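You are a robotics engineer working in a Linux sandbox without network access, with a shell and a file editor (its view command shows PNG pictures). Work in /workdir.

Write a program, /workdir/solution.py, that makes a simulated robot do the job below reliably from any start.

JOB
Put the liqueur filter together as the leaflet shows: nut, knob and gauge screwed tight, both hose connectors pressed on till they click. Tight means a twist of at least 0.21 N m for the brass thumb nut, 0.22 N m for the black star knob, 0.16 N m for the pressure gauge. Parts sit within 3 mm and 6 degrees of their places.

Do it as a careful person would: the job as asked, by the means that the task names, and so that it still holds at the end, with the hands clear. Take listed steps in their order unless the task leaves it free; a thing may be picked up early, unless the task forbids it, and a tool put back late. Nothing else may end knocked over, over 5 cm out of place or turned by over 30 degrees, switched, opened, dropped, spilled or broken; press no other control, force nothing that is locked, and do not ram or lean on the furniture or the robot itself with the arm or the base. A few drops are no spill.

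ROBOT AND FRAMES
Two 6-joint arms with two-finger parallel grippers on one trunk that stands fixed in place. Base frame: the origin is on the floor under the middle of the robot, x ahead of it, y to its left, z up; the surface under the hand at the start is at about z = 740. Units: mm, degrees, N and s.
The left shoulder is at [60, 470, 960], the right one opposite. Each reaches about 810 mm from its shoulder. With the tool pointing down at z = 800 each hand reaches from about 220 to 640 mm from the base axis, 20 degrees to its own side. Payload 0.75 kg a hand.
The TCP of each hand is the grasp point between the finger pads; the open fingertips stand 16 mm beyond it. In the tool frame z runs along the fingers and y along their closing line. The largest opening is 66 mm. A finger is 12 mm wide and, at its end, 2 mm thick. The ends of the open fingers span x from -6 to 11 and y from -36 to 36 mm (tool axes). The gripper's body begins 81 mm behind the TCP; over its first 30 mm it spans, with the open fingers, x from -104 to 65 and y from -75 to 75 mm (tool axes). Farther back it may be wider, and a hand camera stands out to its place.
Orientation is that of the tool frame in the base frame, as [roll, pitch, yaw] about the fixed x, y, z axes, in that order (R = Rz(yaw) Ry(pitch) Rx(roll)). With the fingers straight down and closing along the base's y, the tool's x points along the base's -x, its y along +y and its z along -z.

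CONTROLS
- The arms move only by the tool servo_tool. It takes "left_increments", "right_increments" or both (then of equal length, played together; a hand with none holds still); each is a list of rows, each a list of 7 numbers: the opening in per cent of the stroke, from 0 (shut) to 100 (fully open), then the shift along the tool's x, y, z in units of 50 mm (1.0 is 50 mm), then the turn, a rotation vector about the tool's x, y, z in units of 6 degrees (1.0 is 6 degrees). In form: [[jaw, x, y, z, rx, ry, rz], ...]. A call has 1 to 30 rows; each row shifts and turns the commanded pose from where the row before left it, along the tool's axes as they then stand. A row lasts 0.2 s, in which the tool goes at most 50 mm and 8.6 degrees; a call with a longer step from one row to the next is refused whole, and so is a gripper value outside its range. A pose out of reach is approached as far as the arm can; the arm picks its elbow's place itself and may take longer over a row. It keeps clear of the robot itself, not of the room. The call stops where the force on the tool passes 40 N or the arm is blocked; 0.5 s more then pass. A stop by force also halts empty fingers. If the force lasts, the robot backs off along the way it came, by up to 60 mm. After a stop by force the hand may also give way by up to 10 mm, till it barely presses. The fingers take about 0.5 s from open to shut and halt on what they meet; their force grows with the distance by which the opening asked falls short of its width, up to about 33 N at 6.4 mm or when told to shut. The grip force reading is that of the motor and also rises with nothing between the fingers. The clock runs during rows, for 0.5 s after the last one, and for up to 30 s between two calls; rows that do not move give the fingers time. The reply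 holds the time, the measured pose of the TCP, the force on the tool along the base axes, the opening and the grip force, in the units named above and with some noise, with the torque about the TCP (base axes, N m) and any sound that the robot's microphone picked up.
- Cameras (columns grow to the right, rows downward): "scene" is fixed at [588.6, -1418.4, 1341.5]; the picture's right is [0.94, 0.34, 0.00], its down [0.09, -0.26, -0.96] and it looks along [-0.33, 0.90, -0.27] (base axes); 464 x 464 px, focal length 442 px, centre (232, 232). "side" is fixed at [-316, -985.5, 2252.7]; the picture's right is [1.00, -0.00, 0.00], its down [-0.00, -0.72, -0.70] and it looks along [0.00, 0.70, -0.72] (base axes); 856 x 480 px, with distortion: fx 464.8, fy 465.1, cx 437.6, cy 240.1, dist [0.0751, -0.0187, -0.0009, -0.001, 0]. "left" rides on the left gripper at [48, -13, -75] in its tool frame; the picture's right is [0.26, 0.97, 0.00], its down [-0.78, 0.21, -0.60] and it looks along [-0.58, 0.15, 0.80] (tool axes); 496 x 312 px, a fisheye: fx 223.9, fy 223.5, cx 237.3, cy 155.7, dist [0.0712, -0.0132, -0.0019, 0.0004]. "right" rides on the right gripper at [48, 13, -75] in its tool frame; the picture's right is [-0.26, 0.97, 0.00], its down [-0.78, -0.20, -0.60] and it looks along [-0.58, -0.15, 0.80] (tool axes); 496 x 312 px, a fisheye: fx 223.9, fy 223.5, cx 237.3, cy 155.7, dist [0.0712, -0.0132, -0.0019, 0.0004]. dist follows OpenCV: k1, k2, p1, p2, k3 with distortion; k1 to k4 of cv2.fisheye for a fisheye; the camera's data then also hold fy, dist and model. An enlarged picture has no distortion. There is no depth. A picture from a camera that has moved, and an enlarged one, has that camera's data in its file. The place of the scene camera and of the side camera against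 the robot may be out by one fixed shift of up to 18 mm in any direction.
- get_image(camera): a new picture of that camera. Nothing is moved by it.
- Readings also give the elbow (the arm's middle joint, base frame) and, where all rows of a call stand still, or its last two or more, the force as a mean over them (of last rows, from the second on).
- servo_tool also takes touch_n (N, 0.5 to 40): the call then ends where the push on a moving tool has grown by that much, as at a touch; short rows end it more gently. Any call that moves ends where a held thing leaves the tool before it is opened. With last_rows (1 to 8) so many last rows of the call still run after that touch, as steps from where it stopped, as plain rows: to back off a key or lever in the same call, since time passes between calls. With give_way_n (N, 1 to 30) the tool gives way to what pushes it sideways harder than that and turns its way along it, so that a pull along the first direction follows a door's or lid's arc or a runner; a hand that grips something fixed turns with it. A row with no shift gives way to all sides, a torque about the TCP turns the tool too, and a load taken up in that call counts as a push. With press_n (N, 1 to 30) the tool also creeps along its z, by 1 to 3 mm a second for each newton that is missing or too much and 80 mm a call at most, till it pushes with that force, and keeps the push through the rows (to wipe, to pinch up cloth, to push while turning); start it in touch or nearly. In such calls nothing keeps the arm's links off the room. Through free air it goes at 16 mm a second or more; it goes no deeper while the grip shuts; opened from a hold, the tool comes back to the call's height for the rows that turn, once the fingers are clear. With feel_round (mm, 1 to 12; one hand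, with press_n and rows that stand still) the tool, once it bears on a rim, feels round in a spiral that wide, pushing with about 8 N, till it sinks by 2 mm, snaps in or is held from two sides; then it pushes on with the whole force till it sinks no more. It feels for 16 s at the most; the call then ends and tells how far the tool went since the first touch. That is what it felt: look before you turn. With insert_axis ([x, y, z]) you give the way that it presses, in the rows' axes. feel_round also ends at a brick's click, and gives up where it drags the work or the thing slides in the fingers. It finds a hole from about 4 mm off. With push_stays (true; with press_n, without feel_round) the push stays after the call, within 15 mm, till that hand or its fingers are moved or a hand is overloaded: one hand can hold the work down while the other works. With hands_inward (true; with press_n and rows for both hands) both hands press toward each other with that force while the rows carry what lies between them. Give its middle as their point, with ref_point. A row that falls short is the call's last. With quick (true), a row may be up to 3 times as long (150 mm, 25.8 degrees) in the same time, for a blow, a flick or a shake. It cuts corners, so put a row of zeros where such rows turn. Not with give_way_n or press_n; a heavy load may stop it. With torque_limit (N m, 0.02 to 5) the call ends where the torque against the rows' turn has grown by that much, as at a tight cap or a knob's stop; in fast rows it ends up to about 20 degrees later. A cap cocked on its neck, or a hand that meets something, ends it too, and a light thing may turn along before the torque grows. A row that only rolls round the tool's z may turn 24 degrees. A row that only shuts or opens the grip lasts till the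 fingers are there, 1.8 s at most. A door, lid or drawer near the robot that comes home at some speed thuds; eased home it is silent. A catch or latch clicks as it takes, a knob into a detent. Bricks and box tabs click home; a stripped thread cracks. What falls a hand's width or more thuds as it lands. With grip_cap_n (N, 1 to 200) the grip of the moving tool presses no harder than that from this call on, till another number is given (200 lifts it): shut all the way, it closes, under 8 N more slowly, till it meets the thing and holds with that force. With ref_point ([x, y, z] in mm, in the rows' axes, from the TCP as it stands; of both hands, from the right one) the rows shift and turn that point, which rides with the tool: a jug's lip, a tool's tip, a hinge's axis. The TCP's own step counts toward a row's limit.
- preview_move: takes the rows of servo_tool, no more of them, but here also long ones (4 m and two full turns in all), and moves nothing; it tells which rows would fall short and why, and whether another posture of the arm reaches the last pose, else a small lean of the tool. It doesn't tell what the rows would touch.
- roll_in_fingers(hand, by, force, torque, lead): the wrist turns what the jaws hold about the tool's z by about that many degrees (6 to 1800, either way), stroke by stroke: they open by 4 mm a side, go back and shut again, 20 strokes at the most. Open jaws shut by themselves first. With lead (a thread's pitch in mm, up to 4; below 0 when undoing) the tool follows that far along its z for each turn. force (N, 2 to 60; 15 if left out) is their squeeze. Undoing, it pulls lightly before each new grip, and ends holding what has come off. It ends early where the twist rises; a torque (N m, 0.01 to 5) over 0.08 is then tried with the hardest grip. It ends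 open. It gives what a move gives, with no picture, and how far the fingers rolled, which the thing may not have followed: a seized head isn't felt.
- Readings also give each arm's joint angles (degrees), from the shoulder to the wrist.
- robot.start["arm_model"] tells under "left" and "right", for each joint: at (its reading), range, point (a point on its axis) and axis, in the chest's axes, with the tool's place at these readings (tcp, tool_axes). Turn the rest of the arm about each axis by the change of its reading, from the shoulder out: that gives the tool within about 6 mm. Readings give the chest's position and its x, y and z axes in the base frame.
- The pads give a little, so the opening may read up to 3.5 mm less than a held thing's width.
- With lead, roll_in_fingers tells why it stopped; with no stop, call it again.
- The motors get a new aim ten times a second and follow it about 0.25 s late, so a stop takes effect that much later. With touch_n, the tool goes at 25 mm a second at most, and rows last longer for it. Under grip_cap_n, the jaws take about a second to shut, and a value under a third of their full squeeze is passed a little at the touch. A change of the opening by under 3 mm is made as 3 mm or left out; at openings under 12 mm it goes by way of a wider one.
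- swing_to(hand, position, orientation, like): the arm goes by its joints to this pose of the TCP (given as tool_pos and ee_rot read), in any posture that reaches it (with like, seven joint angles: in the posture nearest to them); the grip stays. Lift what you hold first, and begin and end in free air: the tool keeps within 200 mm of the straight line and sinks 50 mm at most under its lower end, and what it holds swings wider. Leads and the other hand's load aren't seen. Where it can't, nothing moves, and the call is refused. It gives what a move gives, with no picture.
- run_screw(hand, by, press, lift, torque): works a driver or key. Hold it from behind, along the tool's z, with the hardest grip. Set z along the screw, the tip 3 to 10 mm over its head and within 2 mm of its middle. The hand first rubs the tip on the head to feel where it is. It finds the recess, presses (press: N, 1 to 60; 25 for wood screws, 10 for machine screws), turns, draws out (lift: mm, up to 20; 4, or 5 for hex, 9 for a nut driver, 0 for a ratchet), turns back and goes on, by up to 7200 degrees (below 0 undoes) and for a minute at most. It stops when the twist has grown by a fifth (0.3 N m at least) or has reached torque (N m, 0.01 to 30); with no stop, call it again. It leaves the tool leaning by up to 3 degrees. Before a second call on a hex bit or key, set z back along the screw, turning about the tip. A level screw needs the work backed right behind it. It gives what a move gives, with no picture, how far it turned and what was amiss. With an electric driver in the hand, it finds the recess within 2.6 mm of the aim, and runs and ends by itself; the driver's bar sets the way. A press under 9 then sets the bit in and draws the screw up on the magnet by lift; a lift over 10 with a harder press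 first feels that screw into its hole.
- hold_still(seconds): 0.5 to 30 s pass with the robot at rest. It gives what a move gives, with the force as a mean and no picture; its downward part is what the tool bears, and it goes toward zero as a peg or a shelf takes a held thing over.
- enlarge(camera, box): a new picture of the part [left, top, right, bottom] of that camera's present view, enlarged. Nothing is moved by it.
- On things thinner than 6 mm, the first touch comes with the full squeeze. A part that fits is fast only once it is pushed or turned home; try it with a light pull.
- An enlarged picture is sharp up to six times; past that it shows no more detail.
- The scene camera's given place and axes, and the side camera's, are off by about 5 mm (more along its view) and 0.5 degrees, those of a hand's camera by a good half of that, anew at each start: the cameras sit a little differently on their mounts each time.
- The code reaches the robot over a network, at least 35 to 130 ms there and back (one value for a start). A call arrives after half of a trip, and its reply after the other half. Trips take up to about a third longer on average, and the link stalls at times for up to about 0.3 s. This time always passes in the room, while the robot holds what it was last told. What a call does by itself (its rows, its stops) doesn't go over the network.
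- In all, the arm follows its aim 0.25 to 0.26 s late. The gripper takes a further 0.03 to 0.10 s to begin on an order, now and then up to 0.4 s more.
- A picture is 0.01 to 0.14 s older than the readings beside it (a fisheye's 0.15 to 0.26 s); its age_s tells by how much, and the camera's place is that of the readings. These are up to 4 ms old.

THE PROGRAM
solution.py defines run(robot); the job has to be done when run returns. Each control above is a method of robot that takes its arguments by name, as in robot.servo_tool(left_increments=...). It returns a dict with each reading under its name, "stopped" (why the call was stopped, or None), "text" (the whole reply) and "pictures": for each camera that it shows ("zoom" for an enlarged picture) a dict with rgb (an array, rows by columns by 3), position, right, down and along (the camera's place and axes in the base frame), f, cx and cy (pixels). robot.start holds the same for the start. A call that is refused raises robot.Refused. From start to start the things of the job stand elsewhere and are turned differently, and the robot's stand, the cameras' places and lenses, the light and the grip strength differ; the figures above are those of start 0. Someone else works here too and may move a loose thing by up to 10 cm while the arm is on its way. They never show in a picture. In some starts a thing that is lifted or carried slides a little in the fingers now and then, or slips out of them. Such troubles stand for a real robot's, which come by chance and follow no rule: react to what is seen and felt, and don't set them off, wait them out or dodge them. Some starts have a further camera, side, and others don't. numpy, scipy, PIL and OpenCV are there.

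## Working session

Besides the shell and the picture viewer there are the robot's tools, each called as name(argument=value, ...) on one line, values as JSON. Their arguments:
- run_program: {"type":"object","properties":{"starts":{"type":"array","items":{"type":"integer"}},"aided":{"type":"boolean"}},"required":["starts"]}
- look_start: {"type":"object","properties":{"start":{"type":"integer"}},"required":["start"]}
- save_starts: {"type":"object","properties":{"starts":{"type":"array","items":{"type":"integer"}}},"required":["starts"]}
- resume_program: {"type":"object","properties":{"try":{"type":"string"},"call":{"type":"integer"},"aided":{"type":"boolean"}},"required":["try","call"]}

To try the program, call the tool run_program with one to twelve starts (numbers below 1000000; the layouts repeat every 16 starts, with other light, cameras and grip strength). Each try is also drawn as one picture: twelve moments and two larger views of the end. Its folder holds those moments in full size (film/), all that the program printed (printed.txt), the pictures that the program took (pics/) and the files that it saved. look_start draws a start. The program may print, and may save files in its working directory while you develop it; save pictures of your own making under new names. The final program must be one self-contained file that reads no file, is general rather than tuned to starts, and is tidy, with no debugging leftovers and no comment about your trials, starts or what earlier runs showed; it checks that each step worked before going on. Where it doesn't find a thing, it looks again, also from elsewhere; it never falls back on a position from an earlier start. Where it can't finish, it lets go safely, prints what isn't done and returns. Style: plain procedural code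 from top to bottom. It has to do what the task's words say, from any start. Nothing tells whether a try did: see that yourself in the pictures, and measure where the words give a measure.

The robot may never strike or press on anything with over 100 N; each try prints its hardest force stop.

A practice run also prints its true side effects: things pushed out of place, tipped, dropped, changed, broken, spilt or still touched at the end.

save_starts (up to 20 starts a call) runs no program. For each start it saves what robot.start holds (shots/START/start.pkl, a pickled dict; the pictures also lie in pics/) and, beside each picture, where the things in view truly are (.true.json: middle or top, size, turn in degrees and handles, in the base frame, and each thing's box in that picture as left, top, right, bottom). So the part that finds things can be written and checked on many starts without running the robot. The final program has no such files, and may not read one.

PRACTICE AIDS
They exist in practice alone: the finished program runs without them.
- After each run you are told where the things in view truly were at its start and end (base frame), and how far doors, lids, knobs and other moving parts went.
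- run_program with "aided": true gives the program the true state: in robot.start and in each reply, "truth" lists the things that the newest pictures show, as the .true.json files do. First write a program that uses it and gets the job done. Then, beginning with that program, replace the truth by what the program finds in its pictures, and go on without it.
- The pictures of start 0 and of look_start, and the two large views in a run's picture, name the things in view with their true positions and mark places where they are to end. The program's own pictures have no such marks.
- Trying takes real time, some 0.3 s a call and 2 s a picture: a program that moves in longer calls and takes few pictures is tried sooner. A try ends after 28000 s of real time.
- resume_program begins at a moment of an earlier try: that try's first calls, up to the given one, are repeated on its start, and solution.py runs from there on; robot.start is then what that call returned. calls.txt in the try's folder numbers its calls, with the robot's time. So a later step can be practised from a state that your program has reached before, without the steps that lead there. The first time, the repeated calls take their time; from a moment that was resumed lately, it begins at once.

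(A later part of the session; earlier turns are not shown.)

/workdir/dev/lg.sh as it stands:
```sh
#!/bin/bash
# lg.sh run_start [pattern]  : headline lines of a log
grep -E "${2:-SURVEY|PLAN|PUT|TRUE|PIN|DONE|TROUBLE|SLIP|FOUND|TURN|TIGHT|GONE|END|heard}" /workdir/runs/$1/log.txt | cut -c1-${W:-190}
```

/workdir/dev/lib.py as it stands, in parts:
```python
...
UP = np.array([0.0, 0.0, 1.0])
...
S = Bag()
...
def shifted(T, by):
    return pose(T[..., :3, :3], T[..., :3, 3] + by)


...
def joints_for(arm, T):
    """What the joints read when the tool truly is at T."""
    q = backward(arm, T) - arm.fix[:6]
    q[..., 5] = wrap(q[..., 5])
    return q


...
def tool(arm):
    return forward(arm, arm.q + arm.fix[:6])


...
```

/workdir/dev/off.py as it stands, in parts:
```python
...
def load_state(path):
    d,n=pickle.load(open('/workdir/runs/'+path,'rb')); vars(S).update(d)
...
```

```bash
cd /workdir && W=170 dev/lg.sh 029_start59 "PLAN|PUT|TRUE|PIN|DONE|TROUBLE|SLIP|FOUND|TURN|TIGHT|GONE|END|heard|LOOK|HAND" | awk '/DONE 11/{p=1} p' | head -120
```

```text
DONE 11 pressure gauge 2052
PLAN red hose connector right lean 50.0 z11.0 open 42 cost 7.3 stop None
LOOK red hose connector m0.61 s0.80 moved[-0.4 -0.4 -2.6] err[ 2.   0.6 -2.4] tilt 91.9/90 true on base [ 12.2 146.6  20. ]
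LOOK red hose connector m0.51 s0.72 moved[-0.2 -0.1 -0.7] err[ 1.8  0.5 -3.1] tilt 95.8/90 true on base [ 12.2 146.6  20. ]
HAND True m0.51 s0.73 G[-6.5 -0.   4.5] ax[-0.68  0.   -0.74] err[ 2.5  0.8 -2.2] tilt 88.5/90 true on base [ 15.1 147.9  70. ]
PLAN red hose connector left lean 25.0 z14.0 open 42 cost 3.7 stop None
LOOK red hose connector m0.33 s0.79 moved[ 1.5  2.6 -0.4] err[ 0.5  1.6 -0.9] tilt 0.2/0 true on base [141.5  -3.8  23. ]
LOOK red hose connector m0.30 s0.71 moved[ 0.   0.1 -0.6] err[ 0.6  1.7 -1.5] tilt 0.2/0 true on base [141.5  -3.8  23. ]
HAND True m0.22 s0.67 G[-1.6 -0.1  5. ] ax[-0.41  0.   -0.91] err[ 1.   0.5 -1.5] tilt 1.3/0 true on base [140.2  -0.9  73. ]
HAND True m0.22 s0.70 G[-1.7 -0.1  5.2] ax[-0.41 -0.   -0.91] err[ 1.2  3.1 -1. ] tilt 0.4/1 true on base [-63.3 -25.9  82. ]
PUT True 31.0 drop 0
TRUE red hose connector [-68.1 -19.4  32.5] tilt 25 yaw 174.0 base [455.0, -16.0, 819.0] 173.0
PIN red hose connector m0.21 s0.33 None 
TROUBLE it isn't on its pin reach_round<press_home<fit_in
PIN red hose connector m0.06 s0.15 None 
PIN red hose connector m0.10 s0.21 None 
PIN red hose connector m0.07 s0.22 None 
TROUBLE it was not found find_again<take<deliver
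PIN red hose connector m0.10 s0.24 None 
PIN red hose connector m0.05 s0.18 None 
PIN red hose connector m0.11 s0.23 None 
FOUND red hose connector [528.  -3. 789.] [ 0.06 -0.4   0.91]
PLAN red hose connector left lean 60.0 z11.0 open 42 cost 9.8 stop None
LOOK red hose connector m0.29 s0.39 moved[-1.1  1.9 -1.2] err[ 1.5  3.8 -7.2] tilt 42.4/24 true on base [-68.1 -19.4  55. ]
PLAN red hose connector left lean 65.0 z11.0 open 29 cost 16.3 stop None
LOOK red hose connector m0.40 s0.58 moved[ 1.7 -4.8  2.4] err[ 3.1 -1.  -4.8] tilt 33.7/24 true on base [-68.1 -19.4  55. ]
LOOK red hose connector m0.36 s0.63 moved[-1.8  6.3 -1.8] err[ 1.3  5.3 -6.6] tilt 17.8/24 true on base [-68.1 -19.4  55. ]
PLAN red hose connector left lean 45.0 z11.0 open 42 cost 7.8 stop None
LOOK red hose connector m0.38 s0.55 moved[  1.3 -10.3  -0.1] err[ 2.6 -5.  -6.7] tilt 40.1/24 true on base [-68.1 -19.4  55. ]
PLAN red hose connector right lean 5.0 z14.0 open 42 cost 15.0 stop (array([314., -80., 740.]), array([0., 0., 1.]))
LOOK red hose connector m0.24 s0.37 moved[-3.7 10.3 -1. ] err[-1.1  5.3 -7.6] tilt 10.2/24 true on base [-68.1 -19.4  55. ]
PLAN red hose connector left lean 30.0 z14.0 open 42 cost 7.4 stop None
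LOOK red hose connector m0.45 s0.67 moved[2.2 1.1 1.3] err[ 1.1  6.4 -6.3] tilt 20.3/24 true on base [-68.1 -19.4  55. ]
PLAN red hose connector left lean 50.0 z11.0 open 42 cost 7.8 stop None
LOOK red hose connector m0.40 s0.64 moved[  1.6 -11.7   0.7] err[ 2.6 -5.3 -5.5] tilt 37.1/24 true on base [-68.1 -19.4  55. ]
PLAN red hose connector right lean 5.0 z11.0 open 42 cost 14.8 stop (array([314., -80., 740.]), array([0., 0., 1.]))
LOOK red hose connector m0.27 s0.49 moved[-2.5 13.1 -1.2] err[ 0.2  7.8 -6.8] tilt 14.2/24 true on base [-68.1 -19.4  55. ]
TROUBLE it could not be picked up take<deliver<fit_in
PLAN red hose connector left lean 45.0 z11.0 open 42 cost 7.3 stop None
LOOK red hose connector m0.36 s0.60 moved[ 0.7 -1.4 -0.1] err[ 0.9  6.5 -6.8] tilt 21.7/24 true on base [-68.1 -19.4  55. ]
LOOK red hose connector m0.37 s0.66 moved[-0.  -0.6 -0.1] err[ 0.9  5.8 -6.9] tilt 24.8/24 true on base [-68.1 -19.4  55. ]
PLAN red hose connector left lean 55.0 z11.0 open 42 cost 8.3 stop None
LOOK red hose connector m0.35 s0.63 moved[0.1 1.  0.2] err[ 0.9  6.9 -6.7] tilt 27.8/24 true on base [-68.1 -19.4  55. ]
LOOK red hose connector m0.30 s0.62 moved[ 0.5 -3.5  0.7] err[ 1.4  3.3 -6. ] tilt 32.8/24 true on base [-68.1 -19.4  55. ]
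TROUBLE a pose is out of reach glide<close_in<take
PLAN red hose connector left lean 65.0 z11.0 open 42 cost 10.1 stop None
LOOK red hose connector m0.29 s0.44 moved[-0.1  0.2 -0.6] err[ 1.4  3.5 -6.6] tilt 34.6/24 true on base [-68.1 -19.4  55. ]
LOOK red hose connector m0.37 s0.59 moved[-0.1  1.3 -0.6] err[ 1.3  4.8 -7.2] tilt 12.8/24 true on base [-68.1 -19.4  55. ]
PLAN red hose connector left lean 45.0 z11.0 open 42 cost 7.3 stop None
LOOK red hose connector m0.38 s0.64 moved[-0.6  2.6  0.9] err[ 0.7  7.5 -6.3] tilt 30.0/24 true on base [-68.1 -19.4  55. ]
PLAN red hose connector left lean 60.0 z11.0 open 42 cost 9.3 stop None
LOOK red hose connector m0.33 s0.62 moved[ 0.2  0.6 -0.2] err[ 0.9  8.1 -6.5] tilt 31.1/24 true on base [-68.1 -19.4  55. ]
LOOK red hose connector m0.38 s0.58 moved[ 0.1 -2.9 -0.4] err[ 1.   5.2 -6.8] tilt 14.7/24 true on base [-68.1 -19.4  55. ]
PLAN red hose connector left lean 45.0 z11.0 open 42 cost 7.1 stop None
LOOK red hose connector m0.42 s0.57 moved[  2.1 -12.    1.1] err[ 3.1 -6.7 -5.7] tilt 28.4/24 true on base [-68.1 -19.4  55. ]
PLAN red hose connector left lean 60.0 z11.0 open 34 cost 10.2 stop None
LOOK red hose connector m0.39 s0.57 moved[-0.2  0.9 -0.1] err[ 2.9 -5.8 -5.8] tilt 30.3/24 true on base [-68.1 -19.4  55. ]
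LOOK red hose connector m0.27 s0.41 moved[-0.5  2.9  0.5] err[ 2.4 -2.9 -5.3] tilt 33.0/24 true on base [-68.1 -19.4  55. ]
HAND True m0.21 s0.40 G[-4.3  0.6  5.8] ax[-0.84  0.02 -0.55] err[ 2.8 -1.4 -4.4] tilt 30.9/24 true on base [-62.7 -14.7 108. ]
HAND True m0.19 s0.45 G[-3.5  0.3  4.5] ax[-0.82  0.   -0.57] err[ 0.7 -1.1 -1.5] tilt 1.3/7 true on base [-63.8 -30.   82. ]
PUT True 29.1 drop 0
TRUE red hose connector [-66.7 -31.4  31.5] tilt 8 yaw 157.0 base [455.0, -16.0, 819.0] 173.0
PIN red hose connector m0.36 s0.67 (array([-0.1, -0.4,  5.1]), np.float64(7.3)) err[ 0.8  2.7 -0.6] tilt 7.3/7 true on base [-66.7 -31.4  54. ]
  1503 2494s l bear<press_home<fit_in r7 T[-64.9 -34.7  65.2] F[ 3. -3. 23.] Tz0.04 w9.3  {'heard': 'snap'}
PIN red hose connector m0.29 s0.65 (array([-0. , -0.3, -0.5]), np.float64(1.3)) err[ 1.2  3.4 -1. ] tilt 1.3/1 true on base [-66.  -28.3  49. ]
TRUE red hose connector [-66.  -28.3  26.5] tilt 1 yaw 155.0 base [455.0, -16.0, 819.0] 173.0
DONE 12 red hose connector 2501
PLAN blue hose connector right lean 65.0 z11.0 open 42 cost 10.8 stop None
LOOK blue hose connector m0.64 s0.85 moved[ 0.3  0.3 -0.9] err[ 2.1  0.2 -0.9] tilt 90.5/90 true on base [ 69.2 142.5  20. ]
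LOOK blue hose connector m0.45 s0.78 moved[-0.1  0.2 -0.3] err[ 2.   0.4 -1.2] tilt 92.2/90 true on base [ 69.2 142.5  20. ]
TROUBLE a pose is out of reach glide<close_in<take
PLAN blue hose connector right lean 65.0 z11.0 open 34 cost 13.3 stop None
LOOK blue hose connector m0.62 s0.84 moved[ 0.2 -0.4  0.2] err[ 2.2  0.  -1. ] tilt 92.9/90 true on base [ 69.2 142.5  20. ]
LOOK blue hose connector m0.42 s0.79 moved[0.1 0.1 0. ] err[ 2.3  0.1 -1. ] tilt 93.6/90 true on base [ 69.2 142.5  20. ]
HAND True m0.41 s0.62 G[-8.6  0.3  7.1] ax[-0.92 -0.01 -0.39] err[2.5 0.1 1.5] tilt 95.8/91 true on base [ 71.4 140.7  74. ]
HAND True m0.41 s0.67 G[-8.5  0.3  7. ] ax[-0.92 -0.01 -0.39] err[-2.9  2.  -2. ] tilt 0.9/6 true on base [ 61.6 -25.7  80. ]
PUT True 28.2 drop 0
TRUE blue hose connector [ 67.9 -27.9  31.5] tilt 6 yaw 163.0 base [455.0, -16.0, 819.0] 173.0
PIN blue hose connector m0.08 s0.35 None 
TROUBLE it isn't on its pin reach_round<press_home<fit_in
PIN blue hose connector m0.48 s0.85 (array([-0.2,  0. ,  4.3]), np.float64(5.8)) err[ 0.2  0.2 -1.3] tilt 5.8/6 true on base [ 67.9 -27.9  54. ]
PIN blue hose connector m0.12 s0.66 (array([-0.4,  0.3,  5.5]), np.float64(6.3)) err[ 0.5  1.  -0.1] tilt 6.3/6 true on base [ 67.9 -27.9  54. ]
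  1575 2631s l bear<press_home<fit_in r5 T[ 67.4 -29.9  66.1] F[ 0. -2. 27.] Tz-0.01 w9.3  {'heard': 'snap'}
PIN blue hose connector m0.17 s0.58 (array([0.2, 0.4, 1.6]), np.float64(4.9)) err[0.1 2.3 1. ] tilt 4.9/5 true on base [ 66.9 -28.1  49. ]
TRUE blue hose connector [ 66.9 -28.1  26.5] tilt 5 yaw 164.0 base [455.0, -16.0, 819.0] 173.0
DONE 13 blue hose connector 2639
END 2647.6
```

```bash
cd /workdir && awk '/PLAN red hose connector left lean 25/{p=1} p' runs/029_start59/log.txt | cut -c1-170 | awk '/HAND/{h++} h>=2' | head -24; echo ......; awk '/PLAN pressure gauge/{p=1} p' runs/029_start59/log.txt | cut -c1-170 | awk '/HAND/{h++} h>=1' | head -60
```

```text
HAND True m0.22 s0.70 G[-1.7 -0.1  5.2] ax[-0.41 -0.   -0.91] err[ 1.2  3.1 -1. ] tilt 0.4/1 true on base [-63.3 -25.9  82. ]
  1293 2108s l glide<thread_on<put_on r5 P[-66.  -30.5  41.5] F[-4.  3.  1.] Tz0.01 w20.8  
  1294 2109s l glide<line_up<thread_on r3 P[-68.4 -27.9  41.2] F[ 2. -2. -0.] Tz0.00 w20.8  
  1295 2110s l settle<line_up<thread_on r2 P[-64.7 -30.3  38.1] F[-1.  1. -1.] Tz-0.00 w20.8  
  1296 2111s l settle<line_up<thread_on r2 P[-66.8 -28.7  38.9] F[ 5. -3. -0.] Tz0.04 w20.8  
  1297 2112s l settle<line_up<thread_on r2 P[-64.3 -26.8  37. ] F[ 3. -3. -1.] Tz-0.03 w20.8  
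  1298 2113s l settle<line_up<thread_on r2 P[-64.6 -28.2  36.2] F[-0. -1. -1.] Tz0.05 w20.8  
  1299 2114s l settle<line_up<thread_on r2 P[-65.7 -27.9  36.5] F[ 5. -5. -2.] Tz-0.07 w20.8  
  1300 2116s l creep<thread_on<put_on r8 P[-67.8 -26.7  36.8] F[ 2. -1.  5.] Tz-0.09 w20.8  
  1301 2122s l feel_for_hole<thread_on<put_on r3 P[-67.6 -21.1  31.3] F[-2.  2.  7.] Tz0.00 w20.5 row 3 (left hand): it sank and bears again, or is held from two sides; t
PUT True 31.0 drop 0
TRUE red hose connector [-68.1 -19.4  32.5] tilt 25 yaw 174.0 base [455.0, -16.0, 819.0] 173.0
  1303 2124s l set_jaw<let_go<set_on r3 T[-66.7 -25.6  62.5] F[-4.  4.  1.] Tz-0.01 w31.3  
  1304 2125s l glide<rise<let_go r5 T[-65.7 -27.   97.9] F[ 1. -1. -1.] Tz0.06 w31.3  
STATE on12 call 1304
  1305 2127s l travel<reach_round<press_home r5 T[-56.5 -65.5 126.8] F[ 4. -4. -1.] Tz-0.01 w26.4  
BASE (array([456.8, -14.6, 740.5]), np.float64(174.2), array([-0., -0.])) ([455.0, -16.0, 819.0], 173.0)
  1307 2129s l glide<reach_round<press_home r6 T[-62.7 -38.9  96.2] F[-4.  4.  1.] Tz-0.00 w26.4  
PIN red hose connector m0.21 s0.33 None 
TROUBLE it isn't on its pin reach_round<press_home<fit_in
  1309 2131s l bear<relax<draw_back r4 T[-61.6 -39.7  95.4] F[-2.  1.  1.] Tz-0.02 w26.4  
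  1310 2132s l set_jaw<draw_back<free_hands r3 T[-60.4 -40.2  93.2] F[-4.  4.  0.] Tz0.01 w35.3  
  1311 2135s l glide<draw_back<free_hands r9 T[-48.3 -72.6 141.9] F[ 4. -4. -0.] Tz-0.04 w35.3  
  1312 2138s l travel<park<take_turn r16 T[ 219.8 -495.8  269.2] F[ 2. -0.  1.] Tz0.03 w35.3  
......
HAND True m0.37 s0.71 G[ 3.9  0.  19.9] ax[-0.17 -0.01 -0.98] err[ 3.8  2.  -2.5] tilt 0.6/0 true on base [-122.  255.   75.]
  991 1654s r travel<hover<set_on r24 P[ 85.5 -45.   92.5] F[-3. -5. -1.] Tz0.01 w38.1  
BASE (array([455.6, -14.5, 741.5]), np.float64(174.3), array([0., 0.])) ([456.0, -16.0, 819.0], 173.0)
  993 1656s r travel<hover<set_on r6 P[61.2 32.3 62.4] F[ 0.  1. -0.] Tz0.02 w38.1  
HAND True m0.29 s0.65 G[ 4.   0.1 19.8] ax[-0.18 -0.01 -0.98] err[ 0.4  0.3 -1.5] tilt 0.3/0 true on base [61.5 32.7 80. ]
  995 1658s r glide<thread_on<put_on r4 P[65.7 32.6 49. ] F[1. 0. 0.] Tz-0.03 w38.1  
  996 1659s r glide<line_up<thread_on r3 P[65.8 32.8 40.1] F[0. 0. 0.] Tz-0.01 w38.1  
  997 1660s r settle<line_up<thread_on r2 P[65.2 31.8 38. ] F[1. 1. 0.] Tz-0.01 w38.1  
  998 1662s r settle<line_up<thread_on r3 P[66.5 32.8 39.1] F[ 2.  2. -2.] Tz-0.02 w38.1  
  999 1663s r settle<line_up<thread_on r2 P[66.5 32.8 39.1] F[ 1.  2. -2.] Tz-0.06 w38.1  
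  1000 1664s r settle<line_up<thread_on r2 P[65.6 32.  39.3] F[ 2.  1. -2.] Tz-0.01 w38.1  
  1001 1666s r creep<thread_on<put_on r9 P[63.2 27.7 40.2] F[-1. -0. -0.] Tz-0.00 w38.1  
  1002 1678s r feel_for_hole<thread_on<put_on r3 P[61.3 23.9 29.5] F[-0. -0.  7.] Tz-0.02 w38.1 row 3 (right hand): it sank and bears again, or is held from two sides; th
PUT True 27.9 drop 2
TRUE pressure gauge [63.1 27.9 31. ] tilt 22 yaw -44.0 base [456.0, -16.0, 819.0] 173.0
  1004 1680s r set_jaw<let_go<set_on r3 T[62.2 25.6 65.6] F[-0. -0.  1.] Tz0.03 w49.0  
  1005 1681s r glide<rise<let_go r5 T[ 63.3  26.8 101.7] F[ 0.  0. -2.] Tz0.01 w49.0  
STATE on11 call 1005
TURN right 8 516.0 615.0
  1006 1685s r travel<reach_round<screw r14 T[ 74.8  30.5 128.5] F[-2. -4. -0.] Tz-0.00 w56.1  
BASE (array([455.7, -14.2, 741.2]), np.float64(174.3), array([ 0., -0.])) ([456.0, -16.0, 819.0], 173.0)
  1008 1687s r glide<reach_round<screw r6 T[72.4 30.7 86.7] F[0. 1. 1.] Tz-0.06 w56.1  
PIN pressure gauge m0.06 s0.11 None 
TROUBLE it isn't on its pin reach_round<screw<fit_in
  1010 1688s r set_jaw<draw_back<free_hands r3 T[72.3 31.7 84.7] F[-0. -0.  1.] Tz-0.02 w65.1  
  1011 1691s r glide<draw_back<free_hands r9 T[ 78.9  35.2 144.5] F[ 0.  0. -2.] Tz0.02 w65.1  
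  1012 1693s r travel<look_down_on<find_base r8 T[ 28.5  49.5 313.3] F[-0.  0. -1.] Tz0.03 w65.1  
  1013 1694s r set_jaw<look_down_on<find_base r3 T[ 28.5  49.5 313.3] F[-0. -0. -1.] Tz0.06 w65.1  
  1015 1697s r travel<look_down_on<sightings_of r7 T[ 63.9  28.  199.7] F[-0. -1.  0.] Tz0.07 w65.1  
BASE (array([456.3, -14.4, 740.9]), np.float64(174.2), array([-0., -0.])) ([456.0, -16.0, 819.0], 173.0)
PIN pressure gauge m0.10 s0.16 None 
  1018 1700s r travel<look_down_on<sightings_of r7 T[ 36.4  82.6 176.7] F[0. 1. 1.] Tz-0.02 w65.1  
BASE (array([456.7, -14.6, 740.3]), np.float64(174.1), array([-0.,  0.])) ([456.0, -16.0, 819.0], 173.0)
PIN pressure gauge m0.11 s0.17 None 
  1021 1702s r travel<look_down_on<sightings_of r6 T[ 76.2  61.6 141. ] F[ 0. -0.  1.] Tz-0.04 w65.1  
BASE (array([455.7, -14.5, 741.7]), np.float64(174.3), array([ 0., -0.])) ([456.0, -16.0, 819.0], 173.0)
PIN pressure gauge m0.10 s0.18 None 
  1024 1704s r travel<look_down_on<look_round r6 T[ 99.2  16.1 242.9] F[-2. -3. -1.] Tz-0.02 w65.1  
  1026 1707s r travel<look_down_on<look_round r12 T[100.8 126.5 290.2] F[3. 2. 1.] Tz0.03 w65.1  
  1028 1710s r travel<overlook<find_again r7 T[144.3 120.7 236.7] F[1. 2. 1.] Tz-0.03 w65.1  
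  1031 1713s r travel<overlook<find_again r7 T[-24.8 113.8 229.5] F[-4. -3. -1.] Tz0.03 w65.1  
  1034 1715s r travel<overlook<find_again r6 T[ 42.8 238.9 237.2] F[2. 1. 1.] Tz0.05 w65.1  
  1037 1717s r travel<overlook<find_again r6 T[-53.4 354.3 235.4] F[-2. -1. -1.] Tz0.05 w65.1  
  1040 1719s r travel<overlook<find_again r7 T[119.2 365.9 237.7] F[2. 0. 1.] Tz-0.05 w65.1  
  1043 1721s r travel<park<take_turn r4 T[119.8 501.2 267.5] F[ 1.  1. -1.] Tz0.04 w65.1  
  1044 1724s l travel<overlook<find_again r14 T[ 177.7 -114.6  239. ] F[-1.  2. -0.] Tz0.02 w52.7  
  1047 1727s l travel<overlook<find_again r7 T[  -1.3 -147.6  237.7] F[-3.  3. -1.] Tz-0.07 w52.7  
  1050 1729s l travel<overlook<find_again r6 T[  93.7 -257.3  234.9] F[ 2. -2.  1.] Tz-0.05 w52.7  
  1053 1731s l travel<overlook<find_again r6 T[  19.3 -388.6  230.2] F[-3.  1. -1.] Tz-0.05 w52.7  
  1056 1733s l travel<overlook<find_again r7 T[ 191.5 -367.9  238.5] F[ 2. -0.  1.] Tz0.05 w52.7  
  1059 1738s l travel<park<take_turn r4 T[ 212.8 -493.1  269.5] F[ 0. -0. -1.] Tz-0.08 w52.7  
  1060 1742s r travel<look_down_on<look_round r15 T[-148.9  139.8  246.9] F[-4. -2. -1.] Tz-0.06 w65.1  
  1062 1745s r travel<look_down_on<look_round r14 T[-152.1  239.5  224.7] F[ 5.  1. -0.] Tz0.06 w65.1  
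  1064 1751s r travel<look_down_on<look_round r19 T[-118.1   98.7  280.1] F[-4. -3. -1.] Tz0.01 w65.1  
  1066 1754s r travel<look_down_on<look_round r7 T[-181.3  204.5  251.6] F[-6. -2. -2.] Tz0.01 w65.1  
FOUND pressure gauge [526. -68. 783.] [-0.01 -0.97 -0.23]
PLAN pressure gauge right lean 55.0 z23.0 open 60 cost 6.7 stop None
  1069 1763s r travel<close_in<take r32 T[-78.1 110.3  89.3] F[0. 0. 1.] Tz-0.05 w60.1  
LOOK pressure gauge m0.15 s0.21 GONE
  1071 1764s r glide<close_in<take r3 T[-79.1 112.2  90.7] F[-3. -1.  1.] Tz-0.01 w60.1  
```

```bash
cd /workdir/runs/029_start59 && ls | grep -v '^o0\|^o1' | head -30; grep -n -E '^ *(1000|1001|1002|1300|1301)\b' calls.txt | cut -c1-600; ls o099* o100* o128* o129* o130*
```

```text
calls.txt
film
film.png
log.txt
pics
printed.txt
solution.py
state_0.pkl
state_1.pkl
state_10.pkl
state_11.pkl
state_12.pkl
state_13.pkl
state_14.pkl
state_2.pkl
state_3.pkl
state_4.pkl
state_5.pkl
state_6.pkl
state_7.pkl
state_8.pkl
state_9.pkl
state_on0.pkl
state_on1.pkl
state_on10.pkl
state_on11.pkl
state_on12.pkl
state_on13.pkl
state_on2.pkl
state_on3.pkl
1000:1000 1663.7 s servo_tool
1001:1001 1666.2 s servo_tool
1002:1002 1678.0 s servo_tool
1300:1300 2116.2 s servo_tool
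1301:1301 2122.1 s servo_tool
o0992_base.jpg
o0992_base.p
o0994_hand.jpg
o0994_hand.p
o1007_base.jpg
o1007_base.p
o1009_pin.jpg
o1009_pin.p
o1280_look.jpg
o1280_look.p
o1282_look.jpg
o1282_look.p
o1287_hand.jpg
o1287_hand.p
o1290_base.jpg
o1290_base.p
o1292_hand.jpg
o1292_hand.p
o1306_base.jpg
o1306_base.p
o1308_pin.jpg
o1308_pin.p
```

```bash
cd /workdir/dev && cat > i1.py <<'E'
from off import *
load_state('029_start59/state_on11.pkl')
for a in S.arms: print(a.name,a.q,a.fix[:6],a.bias,a.drag)
a=S.arms[1]
T=shifted(tool(a),-36*UP); print(joints_for(a,T))
load_state('029_start59/state_on12.pkl')
a=S.arms[0]; T=shifted(tool(a),-36*UP); print(a.q,joints_for(a,T),a.fix[:6],a.bias)
E
python3 i1.py; cd ..; for s in 49 50 51 52 53 54 56 57 58 59 61 62; do echo == $s; grep -B1 -A1 -E "creep<thread_on" runs/029_start$s/log.txt | awk '/creep/{if(prev) print prev; print; prev=""; next}{prev=$0}' | cut -c1-120 | grep -E " P\[ *-?6[0-9]" ; done
```

```text
left [ -8.2  -25.62 125.48  -0.21  74.63  -9.3 ] [-1.06  0.12 -0.16  1.72  1.16  0.05] [ 2.29  0.38 -0.37 -1.78  0.5   2.82] [-1. -1. -1.  1.  1. -1.]
right [ 56.45  30.58  92.4  -21.18  37.55  54.06] [ 2.02  0.58 -0.29 -4.73 -1.6  -2.48] [ 0.5  -1.22  0.21  0.22 -0.53 -0.35] [-0.89 -1.   -1.    1.    1.   -1.  ]
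[ 56.45  34.56  93.38 -24.64  33.15  58.21]
[ 31.63  61.38  51.67  62.96  58.79 -98.67] [  31.63   65.77   50.08   64.47   57.62 -101.63] [-1.06  0.12 -0.16  1.72  1.16  0.05] [ 0.    0.37 -1.57 -0.36  0.51  0.85]
== 49
  673 1093s l settle<line_up<thread_on r2 P[65.5 31.9 40.5] F[-3.  2. -0.] Tz-0.00 w38.4  
  674 1096s l creep<thread_on<put_on r11 P[65.8 28.7 36.7] F[-4.  3.  1.] Tz-0.01 w38.4  
  919 1485s r settle<line_up<thread_on r2 P[-65.9 -28.4  41.2] F[-3. -0.  1.] Tz0.00 w20.8  
  920 1488s r creep<thread_on<put_on r12 P[-65.9 -27.9  33.2] F[-0.  0.  2.] Tz0.01 w20.8 row 12 (right hand): the force
  921 1490s r creep<thread_on<put_on r6 P[-65.7 -27.9  33. ] F[-4. -3.  9.] Tz0.07 w20.8  
  970 1570s r settle<line_up<thread_on r3 P[ 66.2 -27.9  40.6] F[ 0. -0.  1.] Tz0.00 w20.6  
  971 1572s r creep<thread_on<put_on r11 P[ 64.9 -27.2  37.6] F[-1. -0.  3.] Tz-0.00 w20.6 row 6 (right hand): the force
  972 1573s r creep<thread_on<put_on r6 P[ 65.  -27.3  37.6] F[-5. -3.  4.] Tz0.06 w20.6  
== 50
  665 1028s r settle<line_up<thread_on r2 P[66.3 33.8 37.3] F[2. 2. 0.] Tz-0.04 w38.4  
  666 1030s r creep<thread_on<put_on r8 P[65.4 35.7 36.6] F[-1. -2.  2.] Tz-0.01 w38.4  
  901 1381s r settle<line_up<thread_on r2 P[-66.  -28.1  42.1] F[-0. -2.  2.] Tz-0.04 w20.5  
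  902 1384s r creep<thread_on<put_on r12 P[-66.3 -26.7  33.9] F[-1. -0.  3.] Tz0.02 w20.5 row 12 (right hand): the force
  903 1386s r creep<thread_on<put_on r6 P[-66.2 -26.9  33.8] F[1. 1. 2.] Tz-0.02 w20.5  
  949 1469s r settle<line_up<thread_on r2 P[ 66.  -28.2  42.6] F[-4. -3.  2.] Tz-0.02 w20.5  
  950 1472s r creep<thread_on<put_on r13 P[ 65.2 -28.7  32.8] F[-1. -0.  0.] Tz0.02 w20.5 row 13 (right hand): the force
  951 1474s r creep<thread_on<put_on r6 P[ 65.1 -28.6  32.7] F[-6. -8.  6.] Tz0.04 w20.5  
== 51
  867 1559s l settle<line_up<thread_on r3 P[66.3 31.5 40.9] F[ 2. -2. -1.] Tz0.05 w38.3  
  868 1562s l creep<thread_on<put_on r11 P[68.1 29.2 38. ] F[ 0. -1.  1.] Tz0.02 w38.3  
  1281 2084s r glide<line_up<thread_on r4 P[-66.4 -27.4  42.6] F[-2. -4.  1.] Tz-0.02 w20.2  
  1282 2088s r creep<thread_on<put_on r13 P[-66.7 -27.6  31.7] F[-0.  2.  2.] Tz-0.01 w20.2 row 13 (right hand): the for
  1283 2089s r creep<thread_on<put_on r6 P[-66.6 -27.5  31.8] F[-3. -6.  5.] Tz-0.04 w20.2  
  1338 2156s r settle<line_up<thread_on r2 P[ 66.  -28.2  40.5] F[-1.  0.  1.] Tz0.03 w20.5  
  1339 2159s r creep<thread_on<put_on r11 P[ 66.2 -27.4  34.5] F[-4. -2.  5.] Tz0.02 w20.5  
== 52
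  1338 2281s r settle<line_up<thread_on r3 P[66.2 31.4 40.6] F[-2. -2. -1.] Tz-0.00 w38.5  
  1339 2284s r creep<thread_on<put_on r11 P[63.  34.9 36. ] F[-2. -2.  3.] Tz-0.02 w38.5  
  1516 2557s r settle<line_up<thread_on r2 P[-66.4 -28.   41.8] F[-0. -3. -0.] Tz-0.04 w20.7  
  1517 2560s r creep<thread_on<put_on r12 P[-65.7 -27.   34.1] F[-0.  0.  2.] Tz0.01 w20.7 row 10 (right hand): the forc
  1518 2562s r creep<thread_on<put_on r6 P[-65.8 -27.   34. ] F[-2. -3.  2.] Tz-0.07 w20.7  
  1568 2636s r settle<line_up<thread_on r2 P[ 66.5 -28.2  39.9] F[ 0.  1. -0.] Tz-0.01 w20.7  
  1569 2639s r creep<thread_on<put_on r11 P[ 63.  -27.3  38.4] F[-2. -1.  4.] Tz0.01 w20.7 row 11 (right hand): the forc
  1570 2640s r creep<thread_on<put_on r6 P[ 62.7 -27.1  38.4] F[-3. -3.  6.] Tz-0.09 w20.7  
== 53
  711 1170s r glide<line_up<thread_on r3 P[65.8 31.7 41.9] F[0. 0. 1.] Tz-0.00 w38.0  
  712 1173s r creep<thread_on<put_on r12 P[66.9 31.8 31.5] F[-2.  1.  4.] Tz0.03 w38.0 row 12 (right hand): the force on
  713 1175s r creep<thread_on<put_on r6 P[66.7 32.  31.6] F[-5. -3. 10.] Tz-0.04 w38.0  
  847 1414s r settle<line_up<thread_on r2 P[-66.3 -28.5  43.5] F[-1. -1.  2.] Tz-0.03 w20.8  
  848 1417s r creep<thread_on<put_on r13 P[-66.4 -29.4  34.2] F[-4. -2.  4.] Tz-0.03 w20.8  
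  919 1566s r settle<line_up<thread_on r2 P[ 66.6 -27.9  43.3] F[-0. -1.  1.] Tz-0.02 w21.0  
  920 1570s r creep<thread_on<put_on r13 P[ 66.5 -27.4  33.9] F[0. 0. 2.] Tz0.02 w21.0 row 13 (right hand): the force on
  921 1572s r creep<thread_on<put_on r6 P[ 66.5 -27.4  34. ] F[-2. -5.  6.] Tz-0.06 w21.0  
== 54
  854 1224s r settle<line_up<thread_on r2 P[66.1 31.8 39.8] F[-5. -5.  0.] Tz-0.03 w38.4  
  855 1226s r creep<thread_on<put_on r11 P[66.4 31.5 30.1] F[-3. -4.  2.] Tz0.07 w38.4  
== 56
  751 1169s r settle<line_up<thread_on r2 P[65.7 31.  40.1] F[-2. -2. -0.] Tz-0.04 w38.2  
  752 1172s r creep<thread_on<put_on r12 P[67.1 28.8 35.6] F[ 0. -1. -0.] Tz0.02 w38.2 row 11 (right hand): the force on
  753 1173s r creep<thread_on<put_on r6 P[67.5 27.3 35.5] F[-1. -1.  1.] Tz-0.04 w38.2  
  1052 1519s r settle<line_up<thread_on r2 P[-65.2 -28.4  36.2] F[-5. -2.  1.] Tz-0.08 w20.9  
  1053 1521s r creep<thread_on<put_on r9 P[-65.  -28.4  36. ] F[-1. -0. -0.] Tz-0.02 w20.9 row 9 (right hand): the force
  1054 1523s r creep<thread_on<put_on r6 P[-65.4 -27.9  34.3] F[-2. -3.  1.] Tz-0.01 w20.9  
  1113 1629s r settle<line_up<thread_on r2 P[ 65.7 -27.9  40. ] F[-2. -6.  1.] Tz0.01 w20.7  
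  1114 1632s r creep<thread_on<put_on r12 P[ 65.8 -28.   33.2] F[1. 4. 1.] Tz-0.01 w20.7 row 12 (right hand): the force 
  1115 1634s r creep<thread_on<put_on r6 P[ 65.8 -28.   33.1] F[-3. -7.  4.] Tz-0.03 w20.7  
== 57
  624 963s r glide<line_up<thread_on r3 P[65.9 31.4 38.4] F[ 4.  5. -1.] Tz0.02 w38.0  
  625 966s r creep<thread_on<put_on r11 P[65.4 31.3 34.5] F[3. 3. 4.] Tz0.02 w38.0 row 11 (right hand): the force on the
  626 967s r creep<thread_on<put_on r6 P[64.8 31.6 34.3] F[-2. -2.  5.] Tz0.09 w38.0  
  809 1257s r settle<line_up<thread_on r2 P[-65.7 -27.9  41.1] F[-1. -5.  1.] Tz-0.03 w20.8  
  810 1260s r creep<thread_on<put_on r12 P[-66.5 -27.2  34.5] F[-0.  1.  1.] Tz-0.00 w20.8 row 11 (right hand): the forc
  811 1262s r creep<thread_on<put_on r6 P[-66.7 -27.1  34.3] F[-3. -3.  4.] Tz-0.04 w20.8  
  861 1338s r settle<line_up<thread_on r2 P[ 66.4 -27.7  42.7] F[-0.  1.  1.] Tz-0.02 w21.0  
  862 1341s r creep<thread_on<put_on r13 P[ 64.7 -28.1  33.4] F[-2.  0.  2.] Tz-0.02 w21.0 row 13 (right hand): the forc
  863 1343s r creep<thread_on<put_on r6 P[ 64.7 -28.   33.4] F[-3. -4.  2.] Tz-0.06 w21.0  
== 58
  1059 1345s r settle<line_up<thread_on r2 P[65.3 31.  37.5] F[ 1.  2. -2.] Tz-0.00 w38.1  
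  1060 1347s r creep<thread_on<put_on r9 P[64.3 28.6 37.4] F[-1. -2. -0.] Tz-0.02 w38.1  
  1253 1672s l settle<line_up<thread_on r2 P[-64.8 -27.4  36.2] F[ 1. -1.  1.] Tz0.02 w20.8  
  1254 1674s l creep<thread_on<put_on r8 P[-66.5 -26.4  35.3] F[ 3. -1.  2.] Tz-0.03 w20.8  
  1296 1734s r glide<line_up<thread_on r4 P[ 66.  -28.3  39.3] F[-2. -4.  1.] Tz-0.00 w20.8  
  1297 1736s r creep<thread_on<put_on r10 P[ 63.9 -29.   34.4] F[-2. -5.  3.] Tz-0.04 w20.8  
== 59
  1000 1664s r settle<line_up<thread_on r2 P[65.6 32.  39.3] F[ 2.  1. -2.] Tz-0.01 w38.1  
  1001 1666s r creep<thread_on<put_on r9 P[63.2 27.7 40.2] F[-1. -0. -0.] Tz-0.00 w38.1  
  1127 1828s r settle<line_up<thread_on r2 P[66.  32.5 40.7] F[ 0.  0. -0.] Tz-0.00 w38.1  
  1128 1831s r creep<thread_on<put_on r10 P[65.4 31.7 30.2] F[1. 2. 1.] Tz0.01 w38.1  
  1299 2114s l settle<line_up<thread_on r2 P[-65.7 -27.9  36.5] F[ 5. -5. -2.] Tz-0.07 w20.8  
  1300 2116s l creep<thread_on<put_on r8 P[-67.8 -26.7  36.8] F[ 2. -1.  5.] Tz-0.09 w20.8  
  1485 2462s l settle<line_up<thread_on r2 P[-65.8 -28.5  38.2] F[-2.  1.  1.] Tz-0.01 w20.5  
  1486 2465s l creep<thread_on<put_on r10 P[-65.9 -27.2  33.2] F[-1.  2.  1.] Tz0.04 w20.5 row 8 (left hand): the force 
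  1487 2466s l creep<thread_on<put_on r6 P[-65.9 -27.1  33.1] F[-5.  4.  4.] Tz-0.04 w20.5  
  1538 2557s r glide<line_up<thread_on r4 P[ 65.5 -28.   43.7] F[-1. -5.  2.] Tz-0.06 w20.1  
  1539 2560s r creep<thread_on<put_on r13 P[ 66.6 -29.   35.1] F[-1.  2.  2.] Tz-0.01 w20.1 row 13 (right hand): the for
  1540 2562s r creep<thread_on<put_on r6 P[ 66.6 -28.9  35.1] F[-3. -5.  4.] Tz-0.04 w20.1  
== 61
  689 1014s r settle<line_up<thread_on r2 P[65.8 31.3 40.6] F[ 2.  0. -0.] Tz-0.04 w38.1  
  690 1016s r creep<thread_on<put_on r11 P[66.2 32.5 34.1] F[-1. -2. -0.] Tz0.04 w38.1 row 11 (right hand): the force on
  691 1018s r creep<thread_on<put_on r6 P[65.8 31.5 33.8] F[-2. -4.  5.] Tz0.02 w38.1  
  861 1296s r settle<line_up<thread_on r2 P[-65.6 -27.8  40.2] F[-1. -0.  1.] Tz0.04 w20.6  
  862 1298s r creep<thread_on<put_on r11 P[-65.5 -27.5  37.8] F[-0.  0.  2.] Tz-0.06 w20.6 row 6 (right hand): the force
  863 1300s r creep<thread_on<put_on r6 P[-65.5 -27.6  37.8] F[-2. -3.  3.] Tz0.05 w20.6  
  910 1370s r settle<line_up<thread_on r2 P[ 66.1 -28.2  40.6] F[-0. -0.  0.] Tz-0.03 w20.6  
  911 1373s r creep<thread_on<put_on r11 P[ 65.7 -30.3  37.2] F[ 0. -1.  2.] Tz0.01 w20.6 row 10 (right hand): the force
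  912 1374s r creep<thread_on<put_on r6 P[ 65.3 -28.2  36.1] F[-1. -5.  2.] Tz-0.02 w20.6  
== 62
  872 1360s r settle<line_up<thread_on r2 P[66.1 32.3 39.7] F[-1. -1. -0.] Tz0.05 w38.3  
  873 1362s r creep<thread_on<put_on r10 P[65.8 30.9 34.3] F[-1. -1.  4.] Tz-0.01 w38.3 row 10 (right hand): the force o
  874 1364s r creep<thread_on<put_on r6 P[65.3 30.1 34. ] F[-0. -2.  5.] Tz-0.02 w38.3  
  1025 1621s r settle<line_up<thread_on r2 P[-65.3 -27.7  39.8] F[-2. -1.  1.] Tz-0.03 w20.9  
  1026 1624s r creep<thread_on<put_on r11 P[-65.2 -30.4  33.5] F[ 3.  1. -0.] Tz0.03 w20.9 row 11 (right hand): the forc
  1027 1626s r creep<thread_on<put_on r6 P[-65.1 -30.2  33.4] F[-3. -1.  2.] Tz0.03 w20.9  
  1079 1704s r settle<line_up<thread_on r2 P[ 65.3 -28.7  39.4] F[-0.  4. -0.] Tz-0.03 w20.6  
  1080 1707s r creep<thread_on<put_on r10 P[ 64.5 -28.2  33.7] F[ 0. -2.  1.] Tz0.04 w20.6 row 10 (right hand): the forc
  1081 1709s r creep<thread_on<put_on r6 P[ 64.5 -28.2  33.7] F[-1. -4.  2.] Tz0.00 w20.6  
```

```bash
cd /workdir; for s in 51 52 54 56 57 62; do echo == $s; grep -B11 -A1 -E "^PUT False" runs/029_start$s/log.txt | cut -c1-150 | sed 's/<put_on//; s/<set_on//; s/row [0-9]* ([a-z]* hand)://' | head -14; done
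```

```text
== 51
  301 479s l settle<line_up r2 P[ -0.4   1.8 158.4] F[-2.  4.  0.] Tz0.04 w42.4  
  302 480s l settle<line_up r3 P[ -1.1   0.5 159.6] F[-1.  1. -1.] Tz-0.02 w42.4  
  303 481s l settle<line_up r2 P[ -0.8   0.  160.6] F[-1.  0. -1.] Tz0.05 w42.4  
  304 485s l glide<lower<slide_down r16 P[ -0.4  -2.8 135.2] F[ 1. -1.  1.] Tz-0.02 w42.4  
  305 486s l glide<thread_on r3 P[  0.4  -2.6 135.3] F[ 1. -0.  1.] Tz-0.02 w42.4  
  306 487s l glide<line_up<thread_on r4 P[  0.7  -2.9 126.7] F[ 0. -0.  1.] Tz0.03 w42.4  
  307 488s l settle<line_up<thread_on r3 P[ -0.9  -1.3 121.5] F[ 3. -4. -0.] Tz0.04 w42.4  
  308 489s l settle<line_up<thread_on r2 P[  0.    0.2 120. ] F[ 2. -2. -2.] Tz0.02 w42.4  
  309 492s l creep<thread_on r10 P[  1.1  -1.6 116.1] F[ 2. -3.  0.] Tz0.04 w42.4  
  310 499s l feel_for_hole<thread_on r3 P[  0.9  -2.4 107.9] F[-2.  2.  8.] Tz0.00 w42.1  it sank and bears again, or is held
  311 501s l glide<lower<slide_down r12 P[  0.8  -2.4 107.8] F[-2.  1. -3.] Tz0.02 w41.9  the force on the tool changed by as much a
PUT False 107.5 drop 8
TRUE blue spacer disc [ 0.  0. 52.] tilt 0 yaw -147.0 base [469.0, -63.0, 819.0] 11.0
== 52
  245 347s l travel<hover r4 P[ -4.1   2.4 171. ] F[-4.  5. -1.] Tz-0.03 w42.2  
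HAND True m0.38 s0.67 G[ 3.4 -0.7 13.5] ax[-0.36  0.01 -0.93] err[-2.   3.2 -1.9] tilt 0.5/0 true on base [ -4.5   2.3 178. ]
  247 348s l glide<line_up r4 P[  3.6  -1.2 161. ] F[ 4. -5.  0.] Tz0.09 w42.2  
  248 350s l settle<line_up r3 P[ -1.2  -0.  160.8] F[ 4. -6. -0.] Tz0.02 w42.2  
  249 353s l glide<lower<slide_down r15 P[ -0.7   1.2 132.4] F[-1.  1.  1.] Tz0.04 w42.2  
  250 355s l glide<line_up<thread_on r4 P[ -0.    2.  125.9] F[ 1. -1.  1.] Tz0.02 w42.2  
  251 356s l settle<line_up<thread_on r3 P[ -0.4  -0.1 120.9] F[-0.  1.  1.] Tz0.05 w42.2  
  252 358s l creep<thread_on r11 P[  0.3  -0.8 115.4] F[-1.  3. -0.] Tz-0.02 w42.2  the force on the tool changed by as much 
  253 360s l creep<thread_on r6 P[  0.8  -0.2 115.4] F[-2.  4.  3.] Tz-0.01 w42.2  
  254 367s l feel_for_hole<thread_on r3 P[  0.6   0.4 107.2] F[-3.  4.  8.] Tz0.01 w41.8  it sank and bears again, or is held
  255 368s l glide<lower<slide_down r16 P[  0.7   0.6 107.1] F[-1.  1.  2.] Tz0.01 w41.8  the force on the tool changed by as much a
PUT False 106.9 drop 8
TRUE yellow filter pad [ -0.   0. 109.] tilt 13 yaw -151.0 base [451.0, -35.0, 819.0] -100.0
--
== 54
  214 277s l settle<line_up<thread_on r3 P[ -1.4  -0.6 120.7] F[ 1. -1.  1.] Tz0.00 w42.6  
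  215 278s l settle<line_up<thread_on r2 P[ -1.4  -0.6 120.7] F[ 1. -1.  1.] Tz0.03 w42.6  
  216 279s l settle<line_up<thread_on r2 P[ -1.7   0.8 118.5] F[-2.  1.  0.] Tz0.03 w42.6  
  217 280s l settle<line_up<thread_on r2 P[ -0.2   1.  118.3] F[-3.  5. -1.] Tz0.03 w42.6  
  218 281s l settle<line_up<thread_on r2 P[  0.   -0.8 118.4] F[-3.  4. -1.] Tz0.06 w42.6  
  219 282s l settle<line_up<thread_on r2 P[  0.   -0.8 118.3] F[-2.  3.  0.] Tz0.04 w42.6  
  220 283s l settle<line_up<thread_on r2 P[  0.2  -1.1 118.4] F[ 1. -0.  0.] Tz0.02 w42.6  
  221 285s l creep<thread_on r9 P[ -0.6  -0.1 116.1] F[-0.  1.  1.] Tz-0.01 w42.3  the force on the tool changed by as much a
  222 286s l creep<thread_on r6 P[  0.   -1.8 116.3] F[-0.  1.  5.] Tz-0.01 w42.3  
  223 289s l feel_for_hole<thread_on r3 P[  0.4  -1.8 108. ] F[-1.  2.  6.] Tz-0.04 w42.0  it sank and bears again, or is hel
  224 291s l glide<lower<slide_down r17 P[  0.1  -1.7 108.4] F[-2.  1. -2.] Tz-0.01 w42.0  the force on the tool changed by as much 
PUT False 108.1 drop 26
TRUE brown filter pad [  0.   0. 110.] tilt 14 yaw 0.0 base [399.0, -15.0, 819.0] 1.0
== 56
HAND True m0.34 s0.81 G[ 1.3 -0.9 12.1] ax[ 0.33 -0.01 -0.94] err[-3.5  1.3  0.3] tilt 0.8/7 true on base [  4.7  -2.  175. ]
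  264 390s l glide<line_up r5 P[ -0.3   4.1 158.6] F[ 4. -6.  1.] Tz-0.04 w42.8  
  265 391s l settle<line_up r3 P[  0.2   0.4 160.2] F[ 4. -7.  0.] Tz-0.03 w42.8  
  266 396s l glide<lower<slide_down r17 P[  1.4   0.3 125.8] F[-0.  0.  0.] Tz-0.04 w42.8  
  267 397s l glide<line_up<thread_on r3 P[ -0.7  -0.5 123.2] F[ 2. -3.  0.] Tz-0.04 w42.8  
  268 398s l settle<line_up<thread_on r2 P[  0.6  -0.6 119.3] F[ 3. -5. -0.] Tz-0.04 w42.8  
  269 399s l settle<line_up<thread_on r2 P[  0.8  -0.2 118.7] F[ 3. -5. -0.] Tz-0.04 w42.8  
  270 400s l settle<line_up<thread_on r2 P[ -0.3  -0.1 124.4] F[-1.  2.  0.] Tz-0.00 w42.8  
  271 403s l creep<thread_on r14 P[ -1.1  -0.2 116.3] F[-2.  3. -2.] Tz-0.02 w42.5  the force on the tool changed by as much
  272 405s l creep<thread_on r6 P[ -1.8  -0.3 111.9] F[ 2. -2.  1.] Tz0.01 w42.5  
  273 407s l glide<lower<slide_down r15 P[ -0.9  -0.4 112.8] F[-2.  3. -1.] Tz0.03 w42.5  the force on the tool changed by as much a
PUT False 113.3 drop 14
TRUE yellow filter pad [  0.6   0.8 114. ] tilt 13 yaw 94.0 base [403.0, -87.0, 819.0] 124.0
--
== 57
HAND True m0.42 s0.79 G[ 2.4 -0.1 14.7] ax[ 0.01  0.   -1.  ] err[ 2.9  1.3 -2. ] tilt 0.2/0 true on base [ -2.1   1.9 177. ]
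  163 210s l glide<line_up r3 P[  2.1  -1.6 162.3] F[ 2. -2.  0.] Tz0.04 w42.2  
  164 211s l settle<line_up r2 P[  1.   -0.8 161.6] F[ 3. -3.  2.] Tz0.01 w42.2  
  165 214s l glide<lower<slide_down r14 P[  1.4  -1.1 129.6] F[ 0. -1.  1.] Tz-0.02 w42.2  
  166 215s l glide<line_up<thread_on r3 P[  0.8  -1.6 121.6] F[ 0. -1.  1.] Tz-0.03 w42.2  
  167 216s l settle<line_up<thread_on r2 P[  0.2  -1.2 119.4] F[0. 0. 1.] Tz-0.01 w42.2  
  168 217s l settle<line_up<thread_on r2 P[ -0.5  -1.  117.7] F[-1.  2. -0.] Tz-0.05 w42.2  
  169 218s l settle<line_up<thread_on r3 P[ -0.5  -0.5 119.6] F[-0. -0. -1.] Tz0.03 w42.2  
  170 221s l creep<thread_on r10 P[  2.1   2.2 117.2] F[ 1. -0.  4.] Tz0.01 w42.2  
  171 230s l feel_for_hole<thread_on r3 P[  1.8   3.5 113.3] F[-3.  3.  8.] Tz0.02 w41.8  it sank and bears again, or is held
  172 232s l glide<lower<slide_down r17 P[  0.7   2.1 113.7] F[-2.  2. -0.] Tz-0.02 w41.8  the force on the tool changed by as much 
PUT False 113.8 drop 26
TRUE brown filter pad [ -0.1   1.  116. ] tilt 13 yaw 106.0 base [418.0, 73.0, 819.0] -93.0
== 62
  145 192s l settle<line_up r2 P[  0.8   1.5 163.5] F[ 3. -4.  0.] Tz-0.03 w42.9  
  146 193s l settle<line_up r2 P[ -0.1  -1.7 162.7] F[ 4. -4.  0.] Tz-0.02 w42.9  
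  147 194s l settle<line_up r2 P[  0.8  -0.9 159.6] F[ 4. -6.  0.] Tz-0.04 w42.9  
  148 198s l glide<lower<slide_down r17 P[  1.5  -0.2 127.3] F[ 0. -1.  1.] Tz0.03 w42.9  
  149 199s l glide<line_up<thread_on r3 P[  2.2   0.3 118.4] F[-0. -0.  1.] Tz-0.00 w42.9  
  150 200s l settle<line_up<thread_on r2 P[ -0.1  -1.1 116.4] F[ 1. -2.  1.] Tz-0.02 w42.9  
  151 201s l settle<line_up<thread_on r3 P[  1.6  -1.8 117.4] F[-2.  2. -1.] Tz0.02 w42.9  
  152 202s l settle<line_up<thread_on r3 P[  0.3  -0.2 117.3] F[ 2. -3. -1.] Tz-0.02 w42.9  
  153 204s l creep<thread_on r8 P[ -1.7   1.4 115.9] F[ 3. -2.  0.] Tz-0.05 w42.9  
  154 213s l feel_for_hole<thread_on r3 P[ -1.4   1.2 107.2] F[-2.  3.  8.] Tz0.01 w42.6  it sank and bears again, or is held
  155 215s l glide<lower<slide_down r16 P[ -1.3   1.2 107.1] F[ 1. -2. -2.] Tz0.01 w42.6  the force on the tool changed by as much a
PUT False 107.0 drop 38
TRUE blue spacer disc [ -0.2   1.  109. ] tilt 13 yaw 150.0 base [419.0, 34.0, 819.0] 167.0
```

```bash
cd /workdir; ls runs/*/joints.pkl; for s in 49 50 51 52 53 54 56 57 58 59 61 62; do echo -n "$s: "; grep -B1 -E "^PUT True" runs/029_start$s/log.txt | grep -o 'P\[[^]]*\]' | tail -n +2 | tr -d 'P[]' | awk '{x=$1;y=$2; if(x>40&&y>0){x-=65.9;y-=31.9} else if(x>40){x-=66;y+=28} else if(x<-40){x+=66;y+=28}; printf "%.1f@%.0f ",sqrt(x*x+y*y),$3}'; echo; done
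```

```text
runs/019_start32/joints.pkl
runs/019_start33/joints.pkl
runs/025_start32/joints.pkl
runs/025_start35/joints.pkl
49: 0.9@49 0.6@52 0.6@61 1.0@72 1.2@90 1.4@98 0.8@98 0.6@106 0.5@33 0.6@150 0.4@30 0.3@33 2.3@32 
50: 0.8@71 0.1@62 1.3@74 0.5@72 0.4@82 0.3@90 0.3@99 0.5@107 1.2@34 1.8@151 0.8@30 1.7@29 1.1@33 
51: 2.0@40 0.7@60 1.3@72 0.6@78 2.5@89 1.5@88 1.0@101 1.2@105 1.2@33 0.8@149 0.7@30 0.8@32 0.6@30 
52: 0.1@46 0.7@50 0.3@65 1.4@66 0.4@82 1.6@86 0.6@98 1.4@106 0.6@34 1.6@150 1.4@30 1.0@30 0.9@31 
53: 1.8@41 0.8@68 0.5@55 0.3@72 1.0@78 0.6@96 0.4@96 0.5@106 1.4@35 0.6@150 0.8@32 1.1@30 1.0@31 
54: 1.5@77 0.6@70 0.1@71 0.1@77 1.0@78 1.3@84 1.2@98 1.4@107 3.3@36 1.6@149 0.6@30 
56: 1.5@44 1.0@49 1.2@56 1.1@84 1.7@82 1.8@91 0.5@100 1.1@106 0.9@32 0.7@148 0.1@30 0.6@28 0.2@29 
57: 0.9@72 1.2@58 0.3@73 1.7@67 0.4@78 0.7@89 1.7@98 0.4@108 1.3@34 0.8@153 0.9@29 1.9@30 1.1@29 
58: 0.4@73 1.0@67 0.6@70 0.9@68 0.2@85 0.1@90 1.3@102 0.9@108 0.6@34 2.8@149 1.6@30 1.3@30 2.9@30 
59: 0.9@49 1.2@48 0.9@58 1.2@77 0.9@76 0.6@96 0.8@98 0.8@105 2.6@32 0.5@153 9.2@30 0.5@30 7.1@31 1.9@30 1.5@29 
61: 1.0@48 1.1@67 1.0@76 0.9@70 0.6@79 0.4@91 0.7@99 1.0@103 1.3@32 1.0@148 0.9@29 2.0@30 2.5@29 
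62: 0.7@73 1.5@67 0.4@65 0.4@69 0.5@79 0.8@90 0.4@101 0.3@106 0.5@34 2.2@151 1.2@29 3.1@30 1.6@29 
```

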